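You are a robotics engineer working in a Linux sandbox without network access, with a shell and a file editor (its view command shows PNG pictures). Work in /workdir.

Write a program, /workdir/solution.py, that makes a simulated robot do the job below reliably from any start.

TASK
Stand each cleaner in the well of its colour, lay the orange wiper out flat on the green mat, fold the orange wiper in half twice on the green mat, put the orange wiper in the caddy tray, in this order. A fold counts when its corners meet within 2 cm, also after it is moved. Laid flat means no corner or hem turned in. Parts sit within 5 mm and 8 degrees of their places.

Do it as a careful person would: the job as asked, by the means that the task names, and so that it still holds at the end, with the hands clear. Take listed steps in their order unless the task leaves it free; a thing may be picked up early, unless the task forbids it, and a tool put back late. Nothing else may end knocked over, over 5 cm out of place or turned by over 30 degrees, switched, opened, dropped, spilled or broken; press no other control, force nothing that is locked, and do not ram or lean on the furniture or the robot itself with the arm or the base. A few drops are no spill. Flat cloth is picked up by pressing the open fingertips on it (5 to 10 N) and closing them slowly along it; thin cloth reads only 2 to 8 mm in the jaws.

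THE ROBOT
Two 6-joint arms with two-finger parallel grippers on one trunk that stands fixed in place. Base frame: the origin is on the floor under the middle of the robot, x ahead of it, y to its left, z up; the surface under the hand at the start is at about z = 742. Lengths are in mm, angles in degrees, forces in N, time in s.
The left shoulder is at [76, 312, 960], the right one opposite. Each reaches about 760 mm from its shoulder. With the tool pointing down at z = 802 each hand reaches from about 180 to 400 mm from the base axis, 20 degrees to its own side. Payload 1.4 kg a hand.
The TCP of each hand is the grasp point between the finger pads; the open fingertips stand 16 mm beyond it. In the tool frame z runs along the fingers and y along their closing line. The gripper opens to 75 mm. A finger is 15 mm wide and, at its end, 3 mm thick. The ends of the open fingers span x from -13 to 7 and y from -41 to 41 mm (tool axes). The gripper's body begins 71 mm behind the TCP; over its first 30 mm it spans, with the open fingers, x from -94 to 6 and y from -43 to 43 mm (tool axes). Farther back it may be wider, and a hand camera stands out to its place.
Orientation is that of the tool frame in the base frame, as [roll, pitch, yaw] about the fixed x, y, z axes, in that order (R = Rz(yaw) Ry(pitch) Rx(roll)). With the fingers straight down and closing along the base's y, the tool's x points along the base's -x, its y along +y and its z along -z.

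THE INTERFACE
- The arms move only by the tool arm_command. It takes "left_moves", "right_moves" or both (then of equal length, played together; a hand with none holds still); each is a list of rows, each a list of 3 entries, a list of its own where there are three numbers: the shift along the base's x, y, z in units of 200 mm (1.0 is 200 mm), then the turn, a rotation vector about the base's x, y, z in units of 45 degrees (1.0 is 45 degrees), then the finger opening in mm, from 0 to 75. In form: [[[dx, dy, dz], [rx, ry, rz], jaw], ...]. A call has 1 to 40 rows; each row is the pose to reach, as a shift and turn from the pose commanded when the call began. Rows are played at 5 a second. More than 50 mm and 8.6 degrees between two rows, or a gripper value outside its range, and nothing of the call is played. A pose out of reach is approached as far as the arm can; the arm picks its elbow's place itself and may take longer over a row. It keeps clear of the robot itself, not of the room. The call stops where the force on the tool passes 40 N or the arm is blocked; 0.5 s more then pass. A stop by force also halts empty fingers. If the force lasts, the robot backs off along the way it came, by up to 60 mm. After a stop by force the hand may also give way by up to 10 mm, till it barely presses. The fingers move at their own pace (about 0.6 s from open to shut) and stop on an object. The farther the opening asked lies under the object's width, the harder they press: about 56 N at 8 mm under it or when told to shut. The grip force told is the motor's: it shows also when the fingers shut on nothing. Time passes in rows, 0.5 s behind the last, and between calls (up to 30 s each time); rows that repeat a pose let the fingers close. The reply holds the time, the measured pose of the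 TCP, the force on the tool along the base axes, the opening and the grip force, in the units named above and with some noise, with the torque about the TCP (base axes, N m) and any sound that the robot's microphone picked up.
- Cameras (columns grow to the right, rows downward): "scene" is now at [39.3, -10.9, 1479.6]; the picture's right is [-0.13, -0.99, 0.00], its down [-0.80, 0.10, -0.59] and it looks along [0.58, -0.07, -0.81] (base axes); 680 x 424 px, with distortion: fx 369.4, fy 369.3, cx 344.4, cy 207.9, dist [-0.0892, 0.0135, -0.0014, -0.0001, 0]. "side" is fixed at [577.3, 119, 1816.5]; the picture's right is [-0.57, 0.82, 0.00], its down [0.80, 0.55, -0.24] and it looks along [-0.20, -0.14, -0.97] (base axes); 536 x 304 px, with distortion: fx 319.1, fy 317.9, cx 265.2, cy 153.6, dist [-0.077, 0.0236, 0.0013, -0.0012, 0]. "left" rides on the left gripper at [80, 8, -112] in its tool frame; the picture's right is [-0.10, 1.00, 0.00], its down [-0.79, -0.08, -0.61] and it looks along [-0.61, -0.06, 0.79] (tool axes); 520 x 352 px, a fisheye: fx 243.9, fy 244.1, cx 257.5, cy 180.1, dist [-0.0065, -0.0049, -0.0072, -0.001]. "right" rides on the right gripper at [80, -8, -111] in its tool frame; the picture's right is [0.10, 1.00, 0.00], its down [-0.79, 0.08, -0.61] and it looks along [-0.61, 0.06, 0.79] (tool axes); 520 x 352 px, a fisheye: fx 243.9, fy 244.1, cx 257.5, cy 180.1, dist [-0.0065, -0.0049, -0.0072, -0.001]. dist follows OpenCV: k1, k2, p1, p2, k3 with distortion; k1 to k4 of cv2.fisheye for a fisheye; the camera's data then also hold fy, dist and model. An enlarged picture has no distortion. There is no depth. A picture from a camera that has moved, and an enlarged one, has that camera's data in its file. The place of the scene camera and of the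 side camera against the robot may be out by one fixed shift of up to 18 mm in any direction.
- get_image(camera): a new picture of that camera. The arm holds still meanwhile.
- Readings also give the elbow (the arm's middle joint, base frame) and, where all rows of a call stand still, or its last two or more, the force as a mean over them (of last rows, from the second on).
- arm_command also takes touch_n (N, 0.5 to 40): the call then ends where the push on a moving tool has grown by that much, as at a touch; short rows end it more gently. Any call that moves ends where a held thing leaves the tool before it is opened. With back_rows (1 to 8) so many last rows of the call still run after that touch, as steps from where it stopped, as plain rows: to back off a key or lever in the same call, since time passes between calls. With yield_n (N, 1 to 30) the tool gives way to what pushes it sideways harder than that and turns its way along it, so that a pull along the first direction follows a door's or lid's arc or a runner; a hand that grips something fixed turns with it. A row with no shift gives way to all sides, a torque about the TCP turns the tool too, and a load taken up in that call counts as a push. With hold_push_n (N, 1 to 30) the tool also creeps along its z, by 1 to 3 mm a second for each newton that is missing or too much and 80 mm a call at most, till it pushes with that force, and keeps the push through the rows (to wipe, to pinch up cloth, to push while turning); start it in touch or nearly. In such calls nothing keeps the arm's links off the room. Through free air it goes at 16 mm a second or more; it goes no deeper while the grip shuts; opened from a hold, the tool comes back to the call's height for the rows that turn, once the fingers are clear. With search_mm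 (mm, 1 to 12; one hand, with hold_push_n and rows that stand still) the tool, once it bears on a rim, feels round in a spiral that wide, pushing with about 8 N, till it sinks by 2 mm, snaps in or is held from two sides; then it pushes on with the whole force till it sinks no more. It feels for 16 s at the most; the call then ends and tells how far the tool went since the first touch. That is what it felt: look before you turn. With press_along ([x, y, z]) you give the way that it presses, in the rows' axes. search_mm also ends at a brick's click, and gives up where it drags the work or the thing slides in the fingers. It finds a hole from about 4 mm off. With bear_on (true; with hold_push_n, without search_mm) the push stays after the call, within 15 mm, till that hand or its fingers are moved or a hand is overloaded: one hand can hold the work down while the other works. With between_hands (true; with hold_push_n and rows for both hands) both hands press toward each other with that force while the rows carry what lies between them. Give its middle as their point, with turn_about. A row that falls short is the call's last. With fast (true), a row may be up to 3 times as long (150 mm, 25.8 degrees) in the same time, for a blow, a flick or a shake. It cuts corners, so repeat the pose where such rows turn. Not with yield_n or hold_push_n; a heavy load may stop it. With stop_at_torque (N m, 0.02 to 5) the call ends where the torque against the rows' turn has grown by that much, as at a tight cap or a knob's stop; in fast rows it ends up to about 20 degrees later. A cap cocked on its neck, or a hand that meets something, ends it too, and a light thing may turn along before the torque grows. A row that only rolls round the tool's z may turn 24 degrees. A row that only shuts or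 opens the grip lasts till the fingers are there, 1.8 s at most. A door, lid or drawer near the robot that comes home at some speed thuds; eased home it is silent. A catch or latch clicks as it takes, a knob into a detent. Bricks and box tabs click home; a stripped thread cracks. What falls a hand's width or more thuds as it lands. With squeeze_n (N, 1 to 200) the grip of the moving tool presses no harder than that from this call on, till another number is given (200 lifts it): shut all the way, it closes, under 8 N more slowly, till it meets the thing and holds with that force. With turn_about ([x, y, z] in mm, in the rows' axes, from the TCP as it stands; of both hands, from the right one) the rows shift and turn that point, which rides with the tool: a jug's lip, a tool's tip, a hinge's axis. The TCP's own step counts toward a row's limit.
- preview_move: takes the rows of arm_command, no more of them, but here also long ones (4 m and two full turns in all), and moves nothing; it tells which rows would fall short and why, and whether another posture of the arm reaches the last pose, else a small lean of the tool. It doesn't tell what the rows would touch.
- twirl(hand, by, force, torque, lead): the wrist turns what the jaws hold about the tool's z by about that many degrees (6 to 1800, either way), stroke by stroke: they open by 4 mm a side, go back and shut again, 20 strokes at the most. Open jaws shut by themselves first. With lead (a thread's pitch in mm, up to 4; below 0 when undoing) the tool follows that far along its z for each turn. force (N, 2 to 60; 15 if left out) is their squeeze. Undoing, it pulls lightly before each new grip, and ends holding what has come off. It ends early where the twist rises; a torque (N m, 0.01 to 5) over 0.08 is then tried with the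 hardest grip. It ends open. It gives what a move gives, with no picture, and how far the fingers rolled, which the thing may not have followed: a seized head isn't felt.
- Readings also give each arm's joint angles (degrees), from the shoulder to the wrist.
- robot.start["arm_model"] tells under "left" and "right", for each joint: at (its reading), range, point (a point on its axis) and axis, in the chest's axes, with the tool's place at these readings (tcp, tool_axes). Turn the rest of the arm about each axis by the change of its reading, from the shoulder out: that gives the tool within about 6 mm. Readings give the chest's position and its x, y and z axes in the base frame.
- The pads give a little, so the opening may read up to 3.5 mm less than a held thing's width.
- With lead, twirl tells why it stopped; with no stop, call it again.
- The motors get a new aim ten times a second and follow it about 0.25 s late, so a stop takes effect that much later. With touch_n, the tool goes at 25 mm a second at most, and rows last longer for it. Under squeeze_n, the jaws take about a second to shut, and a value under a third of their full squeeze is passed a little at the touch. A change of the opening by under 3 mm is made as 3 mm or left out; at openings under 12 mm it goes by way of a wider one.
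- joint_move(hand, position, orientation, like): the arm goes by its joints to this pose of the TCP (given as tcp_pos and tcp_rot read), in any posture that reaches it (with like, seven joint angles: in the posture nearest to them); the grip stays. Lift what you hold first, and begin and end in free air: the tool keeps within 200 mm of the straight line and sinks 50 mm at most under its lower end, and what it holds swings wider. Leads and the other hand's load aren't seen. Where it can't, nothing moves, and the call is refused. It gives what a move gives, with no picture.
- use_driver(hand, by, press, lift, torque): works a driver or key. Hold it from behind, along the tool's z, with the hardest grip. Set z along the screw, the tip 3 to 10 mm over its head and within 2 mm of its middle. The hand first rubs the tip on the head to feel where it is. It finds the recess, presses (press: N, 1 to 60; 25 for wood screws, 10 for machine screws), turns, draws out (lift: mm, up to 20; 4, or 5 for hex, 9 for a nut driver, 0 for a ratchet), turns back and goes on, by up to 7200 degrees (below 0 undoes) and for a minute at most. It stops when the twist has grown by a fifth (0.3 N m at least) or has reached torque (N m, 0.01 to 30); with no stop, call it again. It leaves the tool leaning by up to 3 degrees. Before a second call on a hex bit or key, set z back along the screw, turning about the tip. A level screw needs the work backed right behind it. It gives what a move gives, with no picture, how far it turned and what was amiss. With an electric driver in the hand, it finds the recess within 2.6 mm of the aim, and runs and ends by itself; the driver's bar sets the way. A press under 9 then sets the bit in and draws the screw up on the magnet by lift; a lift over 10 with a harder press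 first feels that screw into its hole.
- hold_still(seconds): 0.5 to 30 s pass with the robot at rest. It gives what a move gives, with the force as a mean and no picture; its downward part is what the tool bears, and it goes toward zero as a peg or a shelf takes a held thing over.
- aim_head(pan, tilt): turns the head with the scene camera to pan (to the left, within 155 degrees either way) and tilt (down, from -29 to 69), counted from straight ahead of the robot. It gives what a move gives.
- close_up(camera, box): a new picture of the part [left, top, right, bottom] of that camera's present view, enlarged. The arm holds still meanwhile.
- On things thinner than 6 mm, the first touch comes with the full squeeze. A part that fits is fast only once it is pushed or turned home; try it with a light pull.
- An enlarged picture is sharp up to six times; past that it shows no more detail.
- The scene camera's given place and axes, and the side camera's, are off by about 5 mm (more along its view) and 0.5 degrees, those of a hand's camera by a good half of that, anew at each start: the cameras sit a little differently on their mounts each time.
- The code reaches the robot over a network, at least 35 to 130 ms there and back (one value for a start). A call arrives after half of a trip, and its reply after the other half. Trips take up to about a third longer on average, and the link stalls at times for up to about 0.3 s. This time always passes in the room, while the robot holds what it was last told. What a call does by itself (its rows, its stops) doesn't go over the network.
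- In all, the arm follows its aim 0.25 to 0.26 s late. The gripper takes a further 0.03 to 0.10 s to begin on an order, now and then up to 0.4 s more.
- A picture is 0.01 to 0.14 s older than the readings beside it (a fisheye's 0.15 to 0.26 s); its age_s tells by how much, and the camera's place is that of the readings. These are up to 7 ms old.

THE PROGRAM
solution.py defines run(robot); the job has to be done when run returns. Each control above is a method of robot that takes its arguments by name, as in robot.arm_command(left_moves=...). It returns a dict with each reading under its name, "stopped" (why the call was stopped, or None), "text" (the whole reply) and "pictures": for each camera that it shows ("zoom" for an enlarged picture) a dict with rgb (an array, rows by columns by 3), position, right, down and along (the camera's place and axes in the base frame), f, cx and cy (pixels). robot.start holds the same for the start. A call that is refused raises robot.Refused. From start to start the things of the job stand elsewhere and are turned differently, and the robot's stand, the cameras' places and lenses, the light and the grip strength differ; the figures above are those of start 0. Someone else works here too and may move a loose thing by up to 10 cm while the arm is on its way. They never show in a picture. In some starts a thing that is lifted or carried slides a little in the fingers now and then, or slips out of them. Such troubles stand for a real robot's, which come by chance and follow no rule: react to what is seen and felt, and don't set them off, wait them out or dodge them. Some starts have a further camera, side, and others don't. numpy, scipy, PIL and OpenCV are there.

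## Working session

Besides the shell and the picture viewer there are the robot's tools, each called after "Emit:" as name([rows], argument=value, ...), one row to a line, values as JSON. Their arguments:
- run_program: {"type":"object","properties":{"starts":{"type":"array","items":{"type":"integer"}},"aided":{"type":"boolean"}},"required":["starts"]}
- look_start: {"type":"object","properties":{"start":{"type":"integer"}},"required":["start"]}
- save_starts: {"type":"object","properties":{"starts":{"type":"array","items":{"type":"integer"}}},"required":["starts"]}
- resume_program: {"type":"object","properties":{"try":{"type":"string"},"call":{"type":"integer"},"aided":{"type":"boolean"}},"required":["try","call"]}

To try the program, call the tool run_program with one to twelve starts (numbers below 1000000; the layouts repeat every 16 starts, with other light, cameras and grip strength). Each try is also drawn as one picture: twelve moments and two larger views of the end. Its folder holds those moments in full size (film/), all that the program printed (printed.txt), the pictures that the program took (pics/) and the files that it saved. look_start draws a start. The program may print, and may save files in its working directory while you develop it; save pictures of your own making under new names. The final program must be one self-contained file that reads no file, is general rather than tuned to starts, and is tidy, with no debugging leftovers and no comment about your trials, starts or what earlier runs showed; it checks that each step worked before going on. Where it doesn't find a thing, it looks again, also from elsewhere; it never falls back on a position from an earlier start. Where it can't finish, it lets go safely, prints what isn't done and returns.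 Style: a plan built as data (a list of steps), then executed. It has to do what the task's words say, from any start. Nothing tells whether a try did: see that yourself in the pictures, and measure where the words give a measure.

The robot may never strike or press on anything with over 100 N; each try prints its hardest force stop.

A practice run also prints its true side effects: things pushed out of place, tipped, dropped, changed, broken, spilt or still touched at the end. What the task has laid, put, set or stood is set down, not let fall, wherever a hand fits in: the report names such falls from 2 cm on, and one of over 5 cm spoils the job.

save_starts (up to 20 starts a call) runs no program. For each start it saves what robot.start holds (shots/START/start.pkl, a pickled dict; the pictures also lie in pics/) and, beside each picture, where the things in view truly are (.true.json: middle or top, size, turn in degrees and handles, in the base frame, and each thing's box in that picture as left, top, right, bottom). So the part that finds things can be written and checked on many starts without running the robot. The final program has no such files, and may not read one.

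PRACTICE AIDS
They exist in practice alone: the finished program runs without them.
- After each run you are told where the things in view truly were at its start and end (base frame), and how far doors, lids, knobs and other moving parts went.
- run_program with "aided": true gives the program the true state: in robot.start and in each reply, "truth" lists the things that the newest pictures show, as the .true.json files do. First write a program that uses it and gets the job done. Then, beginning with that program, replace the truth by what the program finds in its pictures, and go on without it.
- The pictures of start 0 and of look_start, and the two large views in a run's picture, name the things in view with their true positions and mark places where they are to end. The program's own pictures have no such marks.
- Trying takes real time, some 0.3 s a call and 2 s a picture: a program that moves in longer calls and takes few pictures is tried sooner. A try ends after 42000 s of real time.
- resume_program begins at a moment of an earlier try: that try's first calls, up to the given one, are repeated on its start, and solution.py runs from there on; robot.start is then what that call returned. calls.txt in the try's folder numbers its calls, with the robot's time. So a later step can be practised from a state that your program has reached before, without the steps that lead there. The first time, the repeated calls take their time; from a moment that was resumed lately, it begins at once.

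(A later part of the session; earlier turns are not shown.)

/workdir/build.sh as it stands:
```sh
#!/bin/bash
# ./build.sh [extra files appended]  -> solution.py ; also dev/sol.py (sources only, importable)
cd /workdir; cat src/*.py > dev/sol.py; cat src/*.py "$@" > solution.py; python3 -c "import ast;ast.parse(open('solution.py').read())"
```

```bash
cd /workdir && cat src/10_geometry.py src/20_rig.py
```

```text
"""Stand four cleaners in their wells, then spread, fold and stow a wiper.

Lengths are in mm and angles in degrees. Places are given in a frame that is
the robot's base frame as the scene camera sees it, levelled on the green mat.
"""
import itertools
from collections import namedtuple

import cv2
import numpy as np
from scipy import ndimage, optimize
from scipy.spatial.transform import Rotation

HANDS = ("left", "right")
OTHER = {"left": "right", "right": "left"}
SIDE = {"left": 1.0, "right": -1.0}
UP = np.array([0.0, 0.0, 1.0])

MAT_Z, MAT_SIZE = 742.0, 376.0
TABLE_Z = 740.0
WIPER_SIZE = 300.0
FINGERTIP = np.array([0.0, 0.0, 14.0])

Pose = namedtuple("Pose", "pos rot")


class Trouble(Exception):
    """A step did not work out."""


# ---------------------------------------------------------------- geometry

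def vec(*parts):
    return np.hstack(parts).astype(float)


def length(v):
    return np.linalg.norm(v, axis=-1)


def unit(v):
    return v / np.maximum(length(v), 1e-9)[..., None]


def heading(v):
    return np.degrees(np.arctan2(v[..., 1], v[..., 0]))


def toward(angle):
    angle = np.radians(angle)
    return np.stack([np.cos(angle), np.sin(angle)], axis=-1)


def leftward(v):
    return np.stack([-v[..., 1], v[..., 0]], axis=-1)


def wrap(angle, period=360.0):
    return (angle + period / 2) % period - period / 2


def at_height(xy, z):
    xy = np.asarray(xy, float)[..., :2]
    return np.concatenate([xy, np.broadcast_to(z, xy.shape[:-1])[..., None]], axis=-1)


def turn(rotvec):
    shape = np.shape(rotvec)[:-1] + (3, 3)
    return Rotation.from_rotvec(np.reshape(rotvec, (-1, 3)), degrees=True).as_matrix().reshape(shape)


def turn_between(start, end):
    return Rotation.from_matrix(end @ start.T).as_rotvec(degrees=True)


def tool(azimuth, lean):
    """Tool axes with a level closing line and the fingers leaning toward azimuth."""
    angles = np.stack(np.broadcast_arrays(azimuth, np.negative(lean)), axis=-1)
    return Rotation.from_euler("ZY", angles, degrees=True).as_matrix() * [-1.0, 1.0, -1.0]


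def tip_pose(point, rot):
    """The pose that puts the fingertips at a point."""
    return Pose(point - rot @ FINGERTIP, rot)


def tip_of(pose):
    return pose.pos + pose.rot @ FINGERTIP


def stacked(poses):
    return Pose(*map(np.array, zip(*poses)))


def shifted(pose, shift):
    return Pose(pose.pos + shift, pose.rot)


def between(start, end, share):
    return Pose(start.pos + share * (end.pos - start.pos),
                turn(share * turn_between(start.rot, end.rot)) @ start.rot)


# --------------------------------------------------------- arm and gripper

class Arm:
    """The joints of one arm, and how far the hand truly lies from its readings."""

    LIMITS = np.array([[-110.0, -60, 26, -88, -70, -118], [110, 118, 170, 88, 70, 118]])
    SAG = vec(0, 0.065, 0.1, 0.25, 0.7, 0)  # degrees for each N m that a joint bears
    # The errors are: six joint zeros, shift and tilt of the base, turn and shift of the camera.
    USUAL_ERRORS = vec(0, -0.6, 0.3, np.zeros(6), 0.1, -0.7, np.zeros(6))
    ERROR_SPREAD = vec(0.5, 0.5, 0.5, 1.3, 1.5, 3, 5, 5, 5, 0.2, 0.3, 0.3, 0.3, 0.3, 2.8, 2.8, 2.8)

    def __init__(self, hand):
        self.base = vec(60, 300 * SIDE[hand], 960)
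        self.errors = self.USUAL_ERRORS

    def bearing(self, point):
        return heading(point[..., :2] - self.base[:2])

    def angles(self, pose):
        """Joint angles, from the base to the wrist, for one pose or an array of them."""
        upper_arm, forearm = 264.0, np.hypot(245.0, 60.0)
        wrist = pose.pos - pose.rot @ vec(44.0, 0.0, 166.3) - self.base
        swing = heading(wrist)
        hand = turn(-np.multiply.outer(swing, UP)) @ pose.rot * [-1, 1, -1]
        pitch = np.arctan2(hand[..., 0, 2], hand[..., 2, 2])
        out = length(wrist[..., :2]) - 20.0 + 74.0 * np.sin(pitch)
        rise = wrist[..., 2] + 74.0 * np.cos(pitch)
        bend = np.arccos(np.clip((out ** 2 + rise ** 2 - upper_arm ** 2 - forearm ** 2)
                                 / (2 * upper_arm * forearm), -1, 1))
        shoulder = np.arctan2(out, rise) - np.arctan2(forearm * np.sin(bend), upper_arm + forearm * np.cos(bend))
        elbow = bend + np.arctan2(60.0, 245.0)
        return np.degrees(np.stack([np.radians(swing), shoulder, elbow, pitch + np.pi - shoulder - elbow,
                                    -np.arcsin(np.clip(hand[..., 1, 2], -1, 1)),
                                    np.arctan2(hand[..., 1, 0], hand[..., 1, 1])], axis=-1))

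    def links(self, angles):
        """Axis and place of each joint, and the pose of the tool."""
        axes, places, place, rot = [], [], self.base, np.eye(3)
        chain = ((2, (20, 0, 0)), (1, (0, 0, 264)), (1, (-60, 0, 245)),
                 (1, (0, 0, -74)), (0, (0, 0, 0)), (2, (-44, 0, -166.3)))
        for angle, (axis, link) in zip(angles - [0, 0, 0, 180, 0, 0], chain):
            axes.append(rot[:, axis])
            places.append(place)
            rot = rot @ turn(angle * np.eye(3)[axis])
            place = place + rot @ link
        return np.array(axes), np.array(places), Pose(place, rot * [-1, 1, -1])

    def slack(self, angles):
        """How far the joints stand from their readings."""
        axes, places, pose = self.links(angles)
        centres = np.vstack([(places[1:4] + places[2:5]) / 2,
                             places[4] + [[0, 0, 30], [15, 0, 90]] @ pose.rot.T])
        moments = np.cross(centres - places[:, None], -0.00981 * UP) * vec(1.2, 1.0, 0.4, 0.4, 0.7)[:, None]
        return self.errors[:6] + self.SAG * np.triu(np.einsum("jmk,jk->jm", moments, axes), -1).sum(axis=1)

    def true(self, read):
        angles, tilt = self.angles(read), turn(vec(self.errors[9:11], 0))
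        pose = self.links(angles + self.slack(angles))[2]
        return Pose(self.base + self.errors[6:9] + tilt @ (pose.pos - self.base), tilt @ pose.rot)

    def true_angles(self, pose):
        tilt = turn(vec(self.errors[9:11], 0))
        return self.angles(Pose(self.base + (pose.pos - self.base - self.errors[6:9]) @ tilt, tilt.T @ pose.rot))

    def told(self, pose):
        """What the arm has to read for the hand to be truly at this pose."""
        angles = self.true_angles(pose)
        return self.links(angles - self.slack(angles))[2]

    def room(self, pose):
        """Degrees left to the nearest joint limit; below 0 if out of reach."""
        angles = self.true_angles(pose) - self.errors[:6]
        return np.minimum(angles - self.LIMITS[0], self.LIMITS[1] - angles).min(axis=-1)

    def camera(self, read, mount):
        """The true pose of a camera that is said to sit at mount in the tool frame."""
        pose = self.true(read)
        return Pose(pose.pos + pose.rot @ (mount.pos + self.errors[14:]),
                    pose.rot @ turn(self.errors[11:14]) @ mount.rot)

    def swing_to(self, start, end, count=8):
        """Poses on the way that turns all joints evenly."""
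        first, last = self.angles(start), self.angles(end)
        return [self.links(first + (last - first) * k / count)[2] for k in range(1, count)] + [end]


def gripper_points(opening):
    """Points on the surface of the hand, in the tool frame."""
    points = []
    for z, back, thick in ((15, -8, 3), (5, -13, 4), (-5, -21, 7), (-16, -30, 10), (-28, -41, 15),
                           (-39, -55, 22), (-48, -72, 29), (-55, -95, 31), (-70, -95, 31)):
        for x in np.linspace(back, 7, 2 + int(-back / 14)):
            points += [(x, side * (opening / 2 + out), z)
                       for side in (-1, 1) for out in np.linspace(0, thick, 2 + thick // 16)]
    points += itertools.product(np.linspace(-94, 6, 8), np.linspace(-46, 46, 7), (-64, -88))
    for z in (-105, -125, -145, -170, -200, -240):
        points += [(*(vec(-44, 0) + 32 * toward(angle)), z) for angle in range(0, 360, 30)]
    points += itertools.product((-120, -95), (-30, 0, 30), (-138, -170, -200))
    points += [(x, 0, -118) for x in range(0, 70, 14)]
    points += itertools.product((66, 84, 102), (-22, 0, 22), (-102, -120, -138))
    return np.array(points, float)


class Post(namedtuple("Post", "centre radius top")):
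    """An upright cylinder that stands on the table."""

    def distance(self, points):
        return outside(length(points[..., :2] - self.centre) - self.radius, points[..., 2] - self.top)


class Block(namedtuple("Block", "centre yaw half bottom top")):
    """An upright box."""

    def distance(self, points):
        axis, offset = toward(self.yaw), points[..., :2] - self.centre
        flat = outside(abs(offset @ axis) - self.half[0], abs(offset @ leftward(axis)) - self.half[1])
        return outside(flat, np.maximum(points[..., 2] - self.top, self.bottom - points[..., 2]))


def outside(a, b):
    return np.hypot(np.maximum(a, 0), np.maximum(b, 0)) + np.minimum(np.maximum(a, b), 0)


def clearance(pose, points, obstacles):
    """The least distance from points of the tool to the obstacles, for one pose or an array of them."""
    cloud = points @ np.swapaxes(pose.rot, -1, -2) + pose.pos[..., None, :]
    return np.min([thing.distance(cloud).min(axis=-1) for thing in obstacles], axis=0)


ROBOT_SHELF = Block(vec(0, 0), 0.0, (168.0, 410.0), 805.0, 863.0)
TABLE = Block(vec(0, 0), 0.0, (2000.0, 2000.0), 0.0, MAT_Z)


# ------------------------------------------------------- cameras and motion

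class Picture:
    """A picture together with the place and lens of its camera."""

    def __init__(self, data):
        self.rgb = data["rgb"]
        self.pos = np.array(data["position"], float)
        axes = np.array([data["right"], data["down"], data["along"]], float).T
        self.rot = Rotation.from_matrix(axes).as_matrix()
        self.lens = np.array([[data["f"], 0, data["cx"]], [0, data.get("fy", data["f"]), data["cy"]], [0, 0, 1.0]])
        self.dist = np.array(data["dist"], float) if "dist" in data else np.zeros(5)
        self.fisheye = data.get("model") == "fisheye"
        self.size = vec(self.rgb.shape[1], self.rgb.shape[0])

    def pixels(self, points):
        x, y, z = np.moveaxis((np.asarray(points, float) - self.pos) @ self.rot, -1, 0)
        if self.fisheye:
            off = np.maximum(np.hypot(x, y), 1e-9)
            angle = np.minimum(np.arctan2(off, z), 1.3)
            scale = angle * np.polyval(vec(self.dist[::-1], 1), angle ** 2) / off
            x, y = x * scale, y * scale
        else:
            k1, k2, p1, p2, k3 = self.dist
            x, y = x / np.maximum(z, 1e-3), y / np.maximum(z, 1e-3)
            r2 = x * x + y * y
            scale = np.polyval([k3, k2, k1, 1], np.minimum(r2, 2.5))
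            x, y = (x * scale + 2 * p1 * x * y + p2 * (r2 + 2 * x * x),
                    y * scale + 2 * p2 * x * y + p1 * (r2 + 2 * y * y))
        return np.stack([x, y], axis=-1) * self.lens.diagonal()[:2] + self.lens[:2, 2]

    def rays(self, pixels):
        pixels = np.asarray(pixels, float)
        flat = pixels.reshape(-1, 1, 2)
        if self.fisheye:
            plane = cv2.fisheye.undistortPoints(flat, self.lens, self.dist)
        else:
            plane = cv2.undistortPointsIter(flat, self.lens, self.dist, None, None, (3, 20, 1e-6))
        return unit(at_height(plane.reshape(pixels.shape), 1.0)) @ self.rot.T

    def places(self, pixels, z):
        """Where the rays through these pixels come down to height z."""
        return strike(self.pos, self.rays(pixels), z)

    def inside(self, pixels, margin=0):
        return np.all((pixels >= margin) & (pixels <= self.size - 1 - margin), axis=-1)


def strike(origin, rays, z):
    return origin[:2] + rays[..., :2] * ((z - origin[2]) / np.minimum(rays[..., 2], -1e-3))[..., None]


def sample(image, pixels):
    """Interpolated values of an image at any array of pixel places."""
    if image.ndim == 3:
        return np.stack([sample(image[..., k], pixels) for k in range(image.shape[2])], axis=-1)
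    return ndimage.map_coordinates(image, [pixels[..., 1], pixels[..., 0]], np.float32, order=1, mode="nearest")


class Rig:
    """The robot, with the corrections found for its arms and its scene camera."""

    def __init__(self, robot):
        self.robot = robot
        self.state = dict(robot.start)
        self.arms = {hand: Arm(hand) for hand in HANDS}
        self.jaw = {hand: min(75.0, self.width(hand)) for hand in HANDS}
        self.scene_error = Pose(np.zeros(3), np.eye(3))
        self.lenses = dict(robot.start["pictures"])
        self.mounts = {hand: self.mount(hand, Picture(self.lenses[hand])) for hand in HANDS}

    def call(self, control, **arguments):
        try:
            reply = getattr(self.robot, control)(**arguments)
        except self.robot.Refused as refusal:
            raise Trouble(f"{control} was refused: {refusal}") from None
        self.state.update(reply)
        return reply

    def reading(self, hand):
        return Pose(vec(self.state[hand + "_tcp_pos"]),
                    Rotation.from_euler("xyz", self.state[hand + "_tcp_rot"], degrees=True).as_matrix())

    def pose(self, hand):
        return self.arms[hand].true(self.reading(hand))

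    def tip(self, hand):
        return tip_of(self.pose(hand))

    def width(self, hand):
        return self.state[hand + "_width"]

    def mount(self, hand, picture):
        read = self.reading(hand)
        return Pose((picture.pos - read.pos) @ read.rot, read.rot.T @ picture.rot)

    def placed(self, camera, data):
        picture = Picture(data)
        if camera == "scene":
            picture.pos, picture.rot = picture.pos + self.scene_error.pos, self.scene_error.rot @ picture.rot
        else:
            picture.pos, picture.rot = self.arms[camera].camera(self.reading(camera), self.mount(camera, picture))
        return picture

    def look(self, camera):
        self.lenses[camera] = self.call("get_image", camera=camera)["pictures"][camera]
        return self.placed(camera, self.lenses[camera])

    def view(self, camera):
        """The geometry of a camera's whole view as it is now, without a new picture."""
        picture = self.placed(camera, self.lenses[camera])
        if camera != "scene":
            picture.pos, picture.rot = self.arms[camera].camera(self.reading(camera), self.mounts[camera])
        return picture

    def look_at(self, camera, points):
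        """An enlarged picture that takes in these points."""
        view = self.view(camera)
        pixels = np.clip(view.pixels(points).reshape(-1, 2), 0, view.size)
        middle = (pixels.min(axis=0) + pixels.max(axis=0)) / 2
        half = np.minimum(np.maximum(np.ptp(pixels, axis=0) / 2 + 2, view.size / 12), view.size / 2)
        middle = np.clip(middle, half, view.size - half)
        box = [int(edge) for edge in vec(middle - half, middle + half)]
        return self.placed(camera, self.call("close_up", camera=camera, box=box)["pictures"]["zoom"])

    def wait(self, seconds):
        self.call("hold_still", seconds=seconds)

    def play(self, tracks, jaws=None, **options):
        """Play one reading a row for each hand in tracks; tell why the motion stopped, if it did."""
        count = len(next(iter(tracks.values())))
        openings = {hand: np.broadcast_to((jaws or {}).get(hand, self.jaw[hand]), count) for hand in tracks}
        origins, done = {hand: self.reading(hand) for hand in tracks}, 0
        while done < count:
            rows = {hand: np.array([[(pose.pos - origins[hand].pos) / 200, turn_between(origins[hand].rot, pose.rot) / 45]
                                    for pose in track[done:done + 40]]) for hand, track in tracks.items()}
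            # A call holds 40 rows at most, and its turn is kept well under half a circle.
            take = min(np.argmax(np.append(length(part[:, 1]) > 2.2, True)) for part in rows.values())
            stopped = self.call("arm_command", **options, **{
                hand + "_moves": [row.tolist() + [float(jaw)] for row, jaw in zip(part[:take], openings[hand][done:])]
                for hand, part in rows.items()})["stopped"]
            done += take
            origins = {hand: track[done - 1] for hand, track in tracks.items()}
            self.jaw.update({hand: float(openings[hand][done - 1]) for hand in tracks})
            if stopped:
                return stopped
            for hand, goal in origins.items():
                if "hold_push_n" not in options and length(self.reading(hand).pos - goal.pos) > 28:
                    return f"the {hand} hand fell short"
        return None

    def try_move(self, routes, step=44.0, jaws=None, **options):
        """Lead the hands through their waypoints together, at up to step mm a row; tell why they stopped early."""
        routes = {hand: [self.reading(hand)] + [self.arms[hand].told(pose) for pose in
                                                (route if isinstance(route, list) else [route])]
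                  for hand, route in routes.items()}
        legs = np.max([[max(length(b.pos - a.pos) / step, length(turn_between(a.rot, b.rot)) / 7.4, 1e-3)
                        for a, b in zip(route, route[1:])] for route in routes.values()], axis=0)
        ends = np.cumsum(vec(0, legs))
        pace = np.ones(int(np.ceil(ends[-1])) + (1 if ends[-1] > 2 else 0))
        pace[[0, -1]] = 0.5 if ends[-1] > 2 else 1.0
        marks = np.interp(np.cumsum(pace) / pace.sum() * ends[-1], ends, np.arange(len(ends)))
        leg = np.minimum(marks.astype(int), len(legs) - 1)
        tracks = {hand: [between(route[k], route[k + 1], mark - k) for k, mark in zip(leg, marks)]
                  for hand, route in routes.items()}
        return self.play(tracks, jaws, **options)

    def move(self, routes, step=44.0, jaws=None, **options):
        stopped = self.try_move(routes, step, jaws, **options)
        if stopped:
            raise Trouble(f"a move ended early: {stopped}")

    def settle(self, poses, within=1.5):
        """Correct the hands till they rest at these poses."""
        for _ in range(4):
            if max(length(tip_of(pose) - self.tip(hand)) for hand, pose in poses.items()) < within:
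                return
            self.move(poses, step=15)

    def stand(self, jaws, **options):
        """Play rows that stand still; jaws holds each hand's openings, one a row."""
        return self.play({hand: [self.reading(hand)] * len(row) for hand, row in jaws.items()}, jaws, **options)
```

```bash
cd /workdir && cat src/30_vision.py src/40_bench.py src/60_cloth.py
```

```text
# ------------------------------------------------------------------- seeing

# Hue from, hue to and least saturation.
COLOURS = {"mat": (80, 185, 0.12), "orange": (15, 36, 0.5), "red": (-15, 15, 0.6), "blue": (195, 235, 0.45),
           "green": (105, 160, 0.48), "yellow": (35.5, 58, 0.52)}


def hsv(rgb):
    shape = rgb.shape
    return cv2.cvtColor(np.float32(rgb).reshape(-1, 1, 3) / 255, cv2.COLOR_RGB2HSV).reshape(shape)


def coloured(rgb, colour):
    low, high, saturation = COLOURS[colour]
    hue, sat, value = np.moveaxis(hsv(rgb), -1, 0)
    return (abs(wrap(hue - (low + high) / 2)) < (high - low) / 2) & (sat > saturation) & (value > 0.14)


def mask_of(picture, colour):
    smooth = cv2.GaussianBlur(np.float32(picture.rgb), (0, 0), 0.8)
    return ndimage.binary_opening(coloured(smooth, colour))


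def largest(mask):
    labels, count = ndimage.label(mask)
    return labels == 1 + np.argmax(np.bincount(labels.ravel(), minlength=count + 2)[1:])


def outline(mask):
    contours = cv2.findContours(np.uint8(mask), cv2.RETR_EXTERNAL, cv2.CHAIN_APPROX_NONE)[0]
    return max(contours, key=len)[:, 0].astype(float) if contours else np.zeros((0, 2))


def mat_border(picture):
    """Pixels on the line between the mat and the bare table."""
    border = outline(largest(mask_of(picture, "mat")))
    if len(border) < 100:
        return border[:0]
    normal = leftward(unit(np.roll(border, -3, axis=0) - np.roll(border, 3, axis=0)))
    across = border[:, None] + normal[:, None] * np.arange(-4, 4.1, 0.25)[:, None]
    rgb = sample(picture.rgb, across)
    grey = rgb.mean(axis=-1)
    dark, light = grey[:, :4].mean(axis=1), grey[:, -4:].mean(axis=1)
    good = (light > dark + 35) & (rgb[:, -1, 2] > 0.72 * light) & picture.inside(border, 5)
    share = np.clip((grey - dark[:, None]) / np.maximum(light - dark, 1)[:, None], 0, 1)
    return (border + normal * (4.125 - 0.25 * share.sum(axis=1))[:, None])[good]


def mat_misfit(origin, rays, centre, yaw):
    """By what angle, in mrad, each ray misses the border of the mat."""
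    place = strike(origin, rays, MAT_Z)
    offset, axis = place - centre, toward(yaw)
    miss = np.maximum(abs(offset @ axis), abs(offset @ leftward(axis))) - MAT_SIZE / 2
    return 1000 * miss / length(at_height(place, MAT_Z) - origin)


def robust_fit(misses, start, scales, prior=lambda x: (), weight=1.0):
    """Least squares in which misses beyond each of the scales in turn count less and less."""
    def residuals(x, scale):
        miss = misses(x)
        return vec(weight * scale * np.sign(miss) * np.sqrt(np.log1p((miss / scale) ** 2)), prior(x))

    for scale in scales:
        start = optimize.least_squares(residuals, start, args=(scale,), x_scale="jac", max_nfev=40).x
    return start


def finger_end(brightness, near):
    """The pixel place of the topmost point of the dark finger that ends near this pixel."""
    grid = near + np.stack(np.meshgrid(np.arange(-22, 22.1, 0.25), np.arange(-20, 32.1, 0.25)), axis=-1)
    patch = sample(brightness, grid)
    dark = np.percentile(patch, 6)
    finger = largest(patch < dark + 0.35 * (np.percentile(patch, 55) - dark))
    return grid[finger][:12].mean(axis=0)


# ---------------------------------------------------------------- the bench

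class Bench:
    """What is known about the things on the table, and safe ways among them."""

    def __init__(self, rig):
        self.rig = rig
        self.mat, self.mat_yaw = None, 0.0
        self.things = {"shelf": ROBOT_SHELF}

    def on_mat(self, ahead, left):
        axis = toward(self.mat_yaw)
        return self.mat + np.multiply.outer(ahead, axis) + np.multiply.outer(left, leftward(axis))

    def obstacles(self, but=()):
        return [thing for name, thing in self.things.items() if name not in but]

    def cheapest(self, poses, cost, opening, gap=12.0):
        """Of an array of poses, the one of least cost that leaves a gap to everything, or None."""
        body = gripper_points(opening)
        order = np.argsort(cost)[:np.isfinite(cost).sum()]
        for part in np.split(order, np.arange(8, len(order), 64)):
            some = Pose(poses.pos[part], poses.rot[part])
            clear = np.minimum(clearance(some, body, self.obstacles()), clearance(some, body[body[:, 2] < -35], [TABLE]))
            if np.any(clear > gap):
                return Pose(*(field[np.argmax(clear > gap)] for field in some))
        return None

    def aloft(self, hand, tip, rot, room=9.0):
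        """A pose with the fingertips at a point, turned from rot as little as reach and the room allow."""
        arm = self.rig.arms[hand]
        leans, swivels = (grid.ravel() for grid in np.meshgrid(np.arange(-42, 88, 3.0), np.arange(-72, 73, 6.0)))
        hinge = at_height(toward(arm.bearing(tip) - 90), 0)
        poses = tip_pose(tip, turn(np.outer(leans, hinge)) @ turn(np.outer(swivels, UP)) @ rot)
        cost = np.hypot(leans, 1.5 * swivels) + 15 * np.maximum(room - arm.room(poses), 0)
        return self.cheapest(poses, np.where(cost < cost.min() + 120, cost, np.inf), 20) or tip_pose(tip, poses.rot[np.argmin(cost)])

    def route(self, hand, goal, load=(), but=()):
        """Waypoints that lead up, across and down to the goal, clear of everything."""
        arm, now = self.rig.arms[hand], self.rig.pose(hand)
        body = np.vstack([gripper_points(60), *load])
        best = None
        for height in (830, 880, 930, 980, 1030):
            ends = [self.aloft(hand, at_height(tip_of(pose), height), pose.rot, 4) if tip_of(pose)[2] < height
                    else pose for pose in (now, goal)]
            across = arm.swing_to(*ends, count=12)
            free = min(clearance(stacked(across[:-1]), body, self.obstacles(but)).min(),
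                       clearance(stacked(across[:-1]), body, [TABLE]).min() - 45)
            if best is None or free > best[0] + 2:
                best = free, [ends[0]] + across + [goal]
            if free > 25:
                break
        return best[1]

    def travel(self, goals, jaws=None):
        self.rig.move({hand: self.route(hand, goal) for hand, goal in goals.items()}, jaws=jaws)

    def park(self, *hands):
        """Raise the hands and draw them aside, out of the scene camera's way."""
        self.travel({hand: Pose(vec(300, 490 * SIDE[hand], 960), tool(0, 0)) for hand in hands})

    def find_mat(self):
        """Turn the head to the mat, find its place and level the scene camera on it."""
        rig = self.rig
        picture = Picture(rig.lenses["scene"])
        for pan in (None, 0, -35, 35):
            if pan is not None:
                rig.call("aim_head", pan=pan, tilt=58)
                picture = rig.look("scene")
            border = mat_border(picture)
            if len(border) > 100:
                break
        else:
            raise Trouble("the green mat is not to be seen")
        rough = np.median(picture.places(border, MAT_Z), axis=0)
        rig.call("aim_head", pan=float(heading(rough + [100, 100])), tilt=58)
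        picture = rig.look("scene")
        rays = picture.rays(mat_border(picture))
        centre, _, yaw = cv2.minAreaRect(np.float32(strike(picture.pos, rays, MAT_Z)))

        def misses(x):
            return mat_misfit(picture.pos + UP * x[3], rays @ turn(vec(x[4:], 0)).T, x[:2], x[2])

        x = robust_fit(misses, vec(centre, wrap(yaw, 90), 0, 0, 0), (20, 1.5), lambda x: vec(x[3] / 30, x[4:] * 3))
        if np.median(abs(misses(x))) > 1.5:
            raise Trouble("the green mat does not have the outline it should")
        self.mat, self.mat_yaw = x[:2], x[2]
        rig.scene_error = Pose(UP * x[3], turn(vec(x[4:], 0)))

    def true_arm(self, hand):
        """Find how far a hand lies from its readings, by its camera's views of the mat and of its own fingers."""
        rig, arm, views, brightness = self.rig, self.rig.arms[hand], [], 0
        for swerve, lean, height in ((55, 25, 930), (35, -5, 990), (5, 32, 935), (-10, 0, 930),
                                     (-35, 25, 990), (-60, 0, 950)):
            azimuth = arm.bearing(self.mat) + swerve * SIDE[hand]
            back = min((height - 640) * np.tan(np.radians(lean + 24)) - 90, 160)
            spot = self.mat - back * toward(azimuth)
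            spot[0] = np.clip(spot[0], 270 + lean, 450)
            self.travel({hand: self.aloft(hand, at_height(spot, height), tool(azimuth, lean))}, {hand: 75})
            picture = Picture(rig.call("get_image", camera=hand)["pictures"][hand])
            brightness = np.maximum(brightness, picture.rgb.max(axis=-1))
            border = mat_border(picture)[::3]
            if len(border) > 40:
                views.append((rig.reading(hand), rig.mount(hand, picture), picture.rays(border) @ picture.rot))
        if len(views) < 3:
            raise Trouble(f"the {hand} hand's camera does not show the mat")
        picture.pos, picture.rot = mount = rig.mount(hand, picture)
        ends = np.array([vec(5, side * (rig.width(hand) / 2 + 2.5), 16) for side in (-1, 1)])
        seen = np.array([finger_end(brightness, near) for near in picture.pixels(ends)])
        KEEP('calib_' + hand, dict(views=views, brightness=brightness, picture=picture.__dict__, ends=ends, seen=seen, mat=self.mat, yaw=self.mat_yaw))

        def misses(x):
            arm.errors = Arm.USUAL_ERRORS + x * Arm.ERROR_SPREAD
            cameras = [(arm.camera(read, mount), rays) for read, mount, rays in views]
            return vec(*[mat_misfit(eye.pos, rays @ eye.rot.T, self.mat, self.mat_yaw) for eye, rays in cameras])

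        def prior(x):
            errors = x * Arm.ERROR_SPREAD
            picture.pos, picture.rot = mount.pos + errors[14:], turn(errors[11:14]) @ mount.rot
            return vec(x, (picture.pixels(ends) - seen).ravel() / 0.7)

        x = robust_fit(misses, np.zeros(len(Arm.ERROR_SPREAD)), (60, 15, 4), prior, weight=1 / 12)
        LOG(hand, len(views), 'errors', x, np.median(abs(misses(x))))
        if np.median(abs(misses(x))) > 4:
            raise Trouble(f"the {hand} hand's pictures do not agree with its readings")
        self.park(hand)


# ---------------------------------------------------------------- the wiper

Hold = namedtuple("Hold", "spot ridge play")  # where to pinch, the wished way of the ridge and its tolerance


def inward(border, k, span=12):
    a, b = border[(k + span) % len(border)] - border[k], border[k - span] - border[k]
    return unit(leftward(unit(a) - unit(b)))


def sharpness(border, span=12):
    """By how many degrees the outline turns at each of its points."""
    return wrap(heading(np.roll(border, -span, axis=0) - border) - heading(border - np.roll(border, span, axis=0)))


class Wiper:
    """Handling of the orange wiper."""

    def __init__(self, bench):
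        self.bench, self.rig = bench, bench.rig

    def outline(self, tag="outline"):
        """The wiper's outline on the table, anticlockwise, a point every 2 mm."""
        area = at_height(self.bench.on_mat(vec(-215, -215, 260, 260), vec(-360, 260, -360, 260)), MAT_Z)
        picture = self.rig.look_at("scene", area)
        border = picture.places(outline(largest(mask_of(picture, "orange"))), MAT_Z + 3)
        if len(border) < 40:
            raise Trouble("the wiper is not to be seen")
        border = ndimage.gaussian_filter1d(border, 1.0, axis=0, mode="wrap")
        if cv2.contourArea(np.float32(border), True) < 0:
            border = border[::-1]
        closed = np.vstack([border, border[:1]])
        walked = np.cumsum(vec(0, length(np.diff(closed, axis=0))))
        steps = np.arange(0, walked[-1], 2.0)
        border = np.stack([np.interp(steps, walked, closed[:, k]) for k in (0, 1)], axis=-1)
        SEEN(self, picture, tag, border)
        return border

    def stance(self, hand, hold, opening):
        """The pose, nearest to the one wished for, that sets both fingertips on the table."""
        arm = self.rig.arms[hand]
        azimuths, leans = (grid.ravel() for grid in np.meshgrid(np.arange(-180, 180, 5.0), np.arange(-30, 66, 5.0)))
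        off = abs(wrap(azimuths - hold.ridge, 180))
        poses = tip_pose(at_height(hold.spot, MAT_Z + 2), tool(azimuths, leans))
        room = arm.room(poses)
        cost = (off * 10 / hold.play + 1.5 * np.maximum(off - hold.play, 0) + 0.7 * abs(leans)
                + 0.2 * abs(azimuths + 30 * SIDE[hand]) + 3 * np.maximum(14 - room, 0))
        pose = self.bench.cheapest(poses, np.where(room > 4, cost, np.inf), opening)
        if pose is None:
            raise Trouble(f"the {hand} hand cannot reach {np.round(hold.spot)}")
        return pose

    def pinch(self, holds, opening=34, push=6):
        """Press the open fingertips on the cloth and shut them; tell whether every hand has cloth."""
        rig = self.rig
        poses = {hand: self.stance(hand, hold, opening) for hand, hold in holds.items()}
        self.bench.travel({hand: shifted(pose, 20 * UP) for hand, pose in poses.items()}, dict.fromkeys(holds, opening))
        rig.settle({hand: shifted(pose, 12 * UP) for hand, pose in poses.items()}, within=2.5)
        rig.move({hand: shifted(pose, UP) for hand, pose in poses.items()}, step=12)
        for hand in holds: HAND(hand, f'down {holds[hand].spot}')
        rig.stand(dict.fromkeys(holds, vec([opening] * 3, np.linspace(opening, 0, 6), 0, 0)),
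                  hold_push_n=push, press_along=[0, 0, -1])
        for hand in holds: HAND(hand, 'shut')
        rig.try_move({hand: shifted(rig.pose(hand), 25 * UP) for hand in holds}, step=15)
        for hand in holds: HAND(hand, 'up')
        return all(rig.width(hand) > 0.5 for hand in holds)

    def carry(self, paths, azimuths=None, step=36):
        """Lead the fingertips along their paths, turning the hands to these azimuths on the first leg."""
        routes = {}
        for hand, path in paths.items():
            now = self.rig.pose(hand)
            first = heading(-leftward(now.rot[:2, 1]))
            last = (azimuths or {}).get(hand, first)
            points, route = [tip_of(now)] + list(path), []
            for leg, (start, end) in enumerate(zip(points, points[1:])):
                for share in (0.25, 0.5, 0.75, 1.0):
                    azimuth = last if leg else first + share * (last - first)
                    route.append(self.bench.aloft(hand, start + share * (end - start), tool(azimuth, 0)))
            routes[hand] = route
        self.rig.move(routes, step)

    def let_go(self, *hands):
        rig = self.rig
        rig.stand(dict.fromkeys(hands, [15, 30]))
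        self.bench.park(*hands)
```

```bash
cd /workdir && cat dev/devtools.py dev/setup.py dev/common.py dev/expD.py dev/expC.py
```

```text
# ================================================================ DEV ONLY
import pickle as _pickle, time as _time, os as _os
from PIL import Image as _Image
np.set_printoptions(precision=1, suppress=True, linewidth=200)
_DEV = dict(n=0, rig=None, t0=_time.time(), pics=0)
def LOG(*a):
    rig = _DEV['rig']
    with open('dev.log', 'a') as f:
        print(f"[{_DEV['n']} t{rig.state['t']:.0f}]" if rig else '', *[round(float(x), 1) if isinstance(x, (float, np.floating)) else x for x in a], file=f)
def TRUTH(name):
    return _DEV.setdefault('truth', {}).get(name)
def CLOTH(tag=''):
    t = TRUTH('orange wiper')
    if t: LOG(tag, 'CLOTH', np.array(t['own_corners']).astype(int).tolist(), 'top', t['top_z'], 'open', str(t['lies_open']))
    return t
def HAND(h, tag=''):
    rig = _DEV['rig']; s = rig.state
    LOG(tag, h, 'tip', rig.tip(h), 'az', heading(-leftward(rig.pose(h).rot[:2, 1])), 'lean', np.degrees(np.arcsin(-rig.pose(h).rot[2, 0])), 'F', s[h + '_ft_force'], 'w', s[h + '_width'], s[h + '_gripper_force'])
def SHOT(pic, tag, marks=(), lines=(), extra=None):
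    _os.makedirs('my', exist_ok=True); _DEV['pics'] += 1
    name = f"my/{_DEV['pics']:03d}_{tag}"
    im = np.ascontiguousarray(pic.rgb.copy())
    for l in lines:
        cv2.polylines(im, [np.int32(pic.pixels(l).round())], False, (0, 255, 255), 1)
    for m in marks:
        cv2.drawMarker(im, tuple(int(v) for v in pic.pixels(np.asarray(m, float)).round()), (0, 0, 255), cv2.MARKER_CROSS, 9, 1)
    _Image.fromarray(im).save(name + '.jpg', quality=88)
    rig = _DEV['rig']
    _pickle.dump(dict(pic={k: v for k, v in pic.__dict__.items() if k != 'rgb'}, png=cv2.imencode('.png', pic.rgb)[1], truth=dict(_DEV.get('truth', {})), n=_DEV['n'],
                      poses={h: tuple(rig.pose(h)) for h in HANDS}, widths={h: rig.width(h) for h in HANDS}, extra=_plain(extra)), open(name + '.pkl', 'wb'))
def SEEN(w, picture, tag, border):
    t = TRUTH('orange wiper'); m = TRUTH('green mat')
    d = vec(w.bench.mat - m['top'][:2], 0) if m else 0
    SHOT(picture, tag, marks=[vec(c) + d for c in t['own_corners']] if t else [], extra=dict(border=border, mat=w.bench.mat, yaw=w.bench.mat_yaw))
    if t: LOG(tag, 'corners', (np.array(t['own_corners']) + d).round().astype(int).tolist(), 'top', t['top_z'], 'open', str(t['lies_open']), 'area', str(round(cv2.contourArea(np.float32(border)) / 9e4, 2)))
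def _plain(x):
    if isinstance(x, dict): return {k: _plain(v) for k, v in x.items()}
    if isinstance(x, (list, tuple)): return [_plain(v) for v in x]
    if isinstance(x, Picture): return _plain(x.__dict__)
    return x
def KEEP(name, data): _pickle.dump(_plain(data), open(name + '.pkl', 'wb'))
START = int(_os.getcwd().split('start')[-1].split('_')[0]) if 'start' in _os.getcwd() else 0
_call = Rig.call
def _devcall(self, control, **k):
    _DEV['rig'] = self
    for t in self.state.get('truth', []): _DEV.setdefault('truth', {})[t['name']] = t
    r = _call(self, control, **k); _DEV['n'] += 1
    for t in r.get('truth', []): _DEV.setdefault('truth', {})[t['name']] = t
    if r.get('stopped'): LOG('  stop:', r['stopped'][:150])
    known = ('t:', 'left_', 'right_', 'left joints allow', 'right joints allow', 'chest', 'head pan', 'taken', 'stopped')
    odd = [l for l in r['text'].split('\n') if l and not l.startswith(known) and 'it has an f' not in l]
    if odd: LOG('  text:', ' | '.join(odd)[:300])
    return r
Rig.call = _devcall

def setup(robot):
    rig = Rig(robot); bench = Bench(rig); w = Wiper(bench)
    if 'green mat' not in _DEV.get('truth', {}):
        for t in robot.start.get('truth', []): _DEV.setdefault('truth', {})[t['name']] = t
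    bench.park(*HANDS); bench.find_mat(); LOG('mat', bench.mat, bench.mat_yaw, rig.scene_error.pos, TRUTH('green mat')['top'])
    d = bench.mat - TRUTH('green mat')['top'][:2]
    bench.things.update(caddy=Block(bench.on_mat(-35, 325), 0, (131, 100), 740, 778), pen=Post(bench.on_mat(65, 250), 10, 854), shirt=Post(bench.on_mat(14, -521), 125, 820))
    for n in ('contact cleaner can', 'alcohol bottle', 'swab tube', 'grease pen'):
        t = TRUTH(n)
        if t: bench.things[n] = Post(vec(t['centre'][:2]) + d, t['size'][0] / 2, t['foot_top_z'][1])
    for h in HANDS: bench.true_arm(h)
    _pickle.dump(dict(errors={h: rig.arms[h].errors for h in HANDS}, scene=tuple(rig.scene_error), mat=bench.mat, yaw=bench.mat_yaw, things={k: (type(v).__name__, tuple(v)) for k, v in bench.things.items()}, truth=_DEV['truth']), open('state.pkl', 'wb'))
    return rig, bench, w

def restore(robot, folder):
    rig = Rig(robot); bench = Bench(rig); w = Wiper(bench); s = _pickle.load(open(folder + '/state.pkl', 'rb'))
    for h in HANDS: rig.arms[h].errors = s['errors'][h]
    rig.scene_error = Pose(*s['scene']); bench.mat, bench.mat_yaw = s['mat'], s['yaw']; _DEV['truth'] = s['truth']; _DEV['rig'] = rig
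    bench.things = {k: globals()[n](*v) for k, (n, v) in s['things'].items()}
    return rig, bench, w

def run(robot):
    try: run2(robot)
    except Trouble as e:
        LOG('TROUBLE', e)
        for h in HANDS: HAND(h, 'end')
    except Exception:
        import traceback; LOG('CRASH', traceback.format_exc()); print('CRASH')

def P3(bench, x, y, z): return at_height(bench.on_mat(x, y), MAT_Z + z)

def grab(w, choose, tag):
    for attempt in range(3):
        b = w.outline(tag); holds = choose(b, 6 * attempt)
        if w.pinch(holds): return b, holds
        LOG('MISS'); w.rig.move({h: shifted(w.rig.pose(h), -15 * UP) for h in holds}); w.let_go(*holds)
    raise Trouble('no grip ' + tag)

def stretch(w):
    rig = w.rig
    for _ in range(3):
        a = rig.tip('right'); way = unit(at_height(a - rig.tip('left'), 0))
        st = rig.stand({'right': [0] * 20}, hold_push_n=3, press_along=way.tolist())
        gap = length(rig.tip('right') - rig.tip('left')); LOG('stretch', length(rig.tip('right') - a), 'gap', gap); HAND('left'); HAND('right')
        if length(rig.tip('right') - a) < 40 or gap > 400: break
    return gap

def pair(w, lst, az=None, step=36):
    w.carry({h: [P3(w.bench, x, y + SIDE[h] * gap / 2, z) for x, y, gap, z in lst] for h in HANDS}, az, step)

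def hoist(w, x, y, z):
    rig, bench = w.rig, w.bench
    gap = length(rig.tip('left') - rig.tip('right')); now = (rig.tip('left') + rig.tip('right'))[:2] / 2
    az = {h: min((-90, 90), key=lambda a: abs(a - heading(-leftward(rig.pose(h).rot[:2, 1])))) for h in HANDS}
    az = {'left': -80, 'right': 80 if az['right'] > 0 else -80}
    w.carry({h: [at_height(rig.tip(h), MAT_Z + 130)] for h in HANDS})
    pair(w, [(x, y, gap - 10, z)], az)
    gap = stretch(w) - 6
    return gap


def corner_at(b, near):
    k = np.argmin(length(b - near) - .4 * sharpness(b, 14)); return k

def run2(robot):
    rig, bench, w = setup(robot); X = lambda x: x - bench.mat[0]; rng = np.random.default_rng(START); h = 'right'
    def heap(b, more):
        c = b.mean(0); k = np.argmax(length(b - c) - .5 * np.maximum(b[:, 0] - c[0], 0))
        return {'right': Hold(b[k] + unit(c - b[k]) * (26 + more), heading(c - b[k]), 90)}
    grab(w, heap, 'heap')
    w.carry({'right': [at_height(rig.tip('right'), 950), P3(bench, X(360), 170, 410)]}, {'right': 30})
    w.carry({'right': [P3(bench, X(360), -320, 40), P3(bench, X(360), -335, 15)]})
    end = rig.tip('right')[:2]; w.let_go('right')
    b = w.outline('s1'); d = bench.mat - TRUTH('green mat')['top'][:2]
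    C = lambda: np.array(TRUTH('orange wiper')['own_corners']) + vec(d, 0)
    ci = np.argmax(C()[:, 1]); k = corner_at(b, C()[ci, :2]); n = inward(b, k, 20); rows = []
    for trial in range(22):
        c = C()[ci]; op = rng.choice([24, 34, 50, 70]); push = rng.choice([3, 6, 10]); nrow = rng.choice([3, 7, 14]); phi = rng.choice([0, 45, 90]); inset = rng.choice([12, 22, 35])
        if trial < 2: op, push, nrow, phi, inset = 34 + 26 * trial, 6, 6, 0, 30
        spot = c[:2] + n * inset
        P = w.stance(h, Hold(spot, heading(n) + phi, 3), op)
        bench.travel({h: shifted(P, 20 * UP)}, {h: op}); rig.settle({h: shifted(P, 10 * UP)}, within=2); rig.move({h: shifted(P, 2 * UP)}, step=12)
        if trial < 2:
            for j, o in enumerate(np.linspace(op, 0, 6)):
                rig.stand({h: [o] * 4}, hold_push_n=int(push), press_along=[0, 0, -1], bear_on=True)
                SHOT(rig.look_at(h, at_height(spot + 45 * toward(np.arange(0, 360, 45)), 742.)), f't{trial}_{j}'); HAND(h, 'step')
            st = None; z0 = 0
        else:
            rig.stand({h: [op] * 5}, hold_push_n=int(push), press_along=[0, 0, -1]); z0 = rig.tip(h)[2]
            st = rig.stand({h: vec(op, np.linspace(op, 0, nrow + 1), 0, 0)}, hold_push_n=int(push), press_along=[0, 0, -1])
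        w0 = rig.width(h); fz = rig.state[h + '_ft_force'][2]; at = rig.tip(h); rig.jaw[h] = 0
        rig.try_move({h: shifted(rig.pose(h), vec(n * 12, 35))}, step=15); rig.wait(.5); w1 = rig.width(h)
        SHOT(rig.look_at(h, at_height(spot + 55 * toward(np.arange(0, 360, 45)), 762.)), f'u{trial}'); rel = C()[ci] - rig.tip(h)
        rig.try_move({h: shifted(P, vec(-n * 4, 5))}, step=15); rig.stand({h: [15, 30, 45]}); rig.move({h: Pose(vec(P.pos[0] - 30, P.pos[1] - 150, 900), tool(0, 0))})
        b = w.outline(f'r{trial}'); c2 = C()[ci]
        LOG('TRIAL', trial, 'op', op, 'push', push, 'rows', nrow, 'phi', phi, 'inset', inset, 'z', z0, at[2], 'Fz', fz, 'st', bool(st), 'w', w0, w1, 'rel', vec(rel[:2] @ n, rel[:2] @ leftward(n), rel[2]), 'moved', vec((c2 - c)[:2] @ n, (c2 - c)[:2] @ leftward(n), c2[2]))

def run2(robot):
    rig, bench, w = setup(robot); X = lambda x: x - bench.mat[0]
    def heap(b, more):
        c = b.mean(0); k = np.argmax(length(b - c) - .5 * np.maximum(b[:, 0] - c[0], 0))
        return {'right': Hold(b[k] + unit(c - b[k]) * (26 + more), heading(c - b[k]), 90)}
    grab(w, heap, 'heap')
    w.carry({'right': [at_height(rig.tip('right'), 950), P3(bench, X(360), 170, 410)]}, {'right': 30})
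    w.carry({'right': [P3(bench, X(360), -320, 40), P3(bench, X(360), -335, 15)]})
    end = rig.tip('right')[:2]; w.let_go('right')
    def corner(b, more):
        k = np.argmax(length(b - end)); n = inward(b, k, 20)
        return {'right': Hold(b[k] + n * (20 + more), heading(n) + (90 if START % 2 else 0), 20)}
    grab(w, corner, 's1')
    w.carry({'right': [at_height(rig.tip('right'), 950), P3(bench, X(360), -330, 420)]})
    w.carry({'right': [P3(bench, X(355), -210, 370), P3(bench, X(340), 165, 40), P3(bench, X(340), 175, 15)]})
    end = rig.tip('right')[:2]; w.let_go('right')
    def apex_side(b, more):
        d = np.argmax(length(b - end)); c = np.argmax(length(b - b[d])); r = length(b - b[c])
        off = abs(wrap(heading(b - b[c]) - heading(b[d] - b[c]))); ok = (r > 305) & (r < 345)
        if not ok.any(): raise Trouble('short fan')
        p = np.argmax(np.where(ok, off, -1)); LOG('fan', r[d], 'P', r[p], off[p]); line = heading(b[p] - b[c])
        return {'left': Hold(b[c] + inward(b, c, 20) * (20 + more), line, 25), 'right': Hold(b[p] + inward(b, p) * (14 + more), line, 25)}
    grab(w, apex_side, 's2')
    gap = hoist(w, X(450), 20, 310)
    pair(w, [(X(570), 20, gap, 290)]); SHOT(rig.look('scene'), 's3hang')
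    pair(w, [(X(470), 20, gap, 240), (X(275), 20, gap, 35), (X(265), 20, gap, 15)])
    L, R = rig.tip('left')[:2], rig.tip('right')[:2]; w.let_go(*HANDS)
    def apex_far(b, more):
        c = np.argmax(b @ unit(L - R) - .3 * abs((b - L) @ leftward(unit(L - R)))); k = np.argmax((b - L) @ leftward(unit(R - L))); line = heading(b[k] - b[c]); LOG('CB', length(b[k] - b[c]))
        return {'left': Hold(b[c] + inward(b, c, 20) * (20 + more), line + 20, 25), 'right': Hold(b[k] + inward(b, k, 20) * (20 + more), line - 20, 25)}
    grab(w, apex_far, 's3')
    gap = hoist(w, X(420), 0, 325)
    pair(w, [(200, 0, gap, 305)]); SHOT(rig.look('scene'), 's4hang')
    pair(w, [(140, 0, gap, 265), (-125, 0, gap, 25), (-135, 0, gap, 10)], step=30)
    w.let_go(*HANDS)
    def far_pair(b, more):
        o = b - bench.mat; ks = {h: np.argmax(o[:, 0] + SIDE[h] * o[:, 1]) for h in HANDS}; LOG('far', length(b[ks['left']] - b[ks['right']]))
        return {h: Hold(b[k] + inward(b, k, 20) * (20 + more), -SIDE[h] * 67, 25) for h, k in ks.items()}
    grab(w, far_pair, 's4')
    gap = hoist(w, X(400), 0, 320)
    pair(w, [(X(bench.mat[0] * .5 + 35), 0, gap, 305)]); SHOT(rig.look('scene'), 's5hang')
    pair(w, [(-100, 0, gap, 260), (135, 0, gap, 25), (150, 0, gap, 10)], step=30)
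    w.let_go(*HANDS); w.outline('s5')
```

```bash
cd /workdir && ./build.sh dev/devtools.py dev/setup.py dev/common.py dev/expD.py && wc -l solution.py && python -c "import ast;ast.parse(open('solution.py').read())"
```

```text
863 solution.py
```

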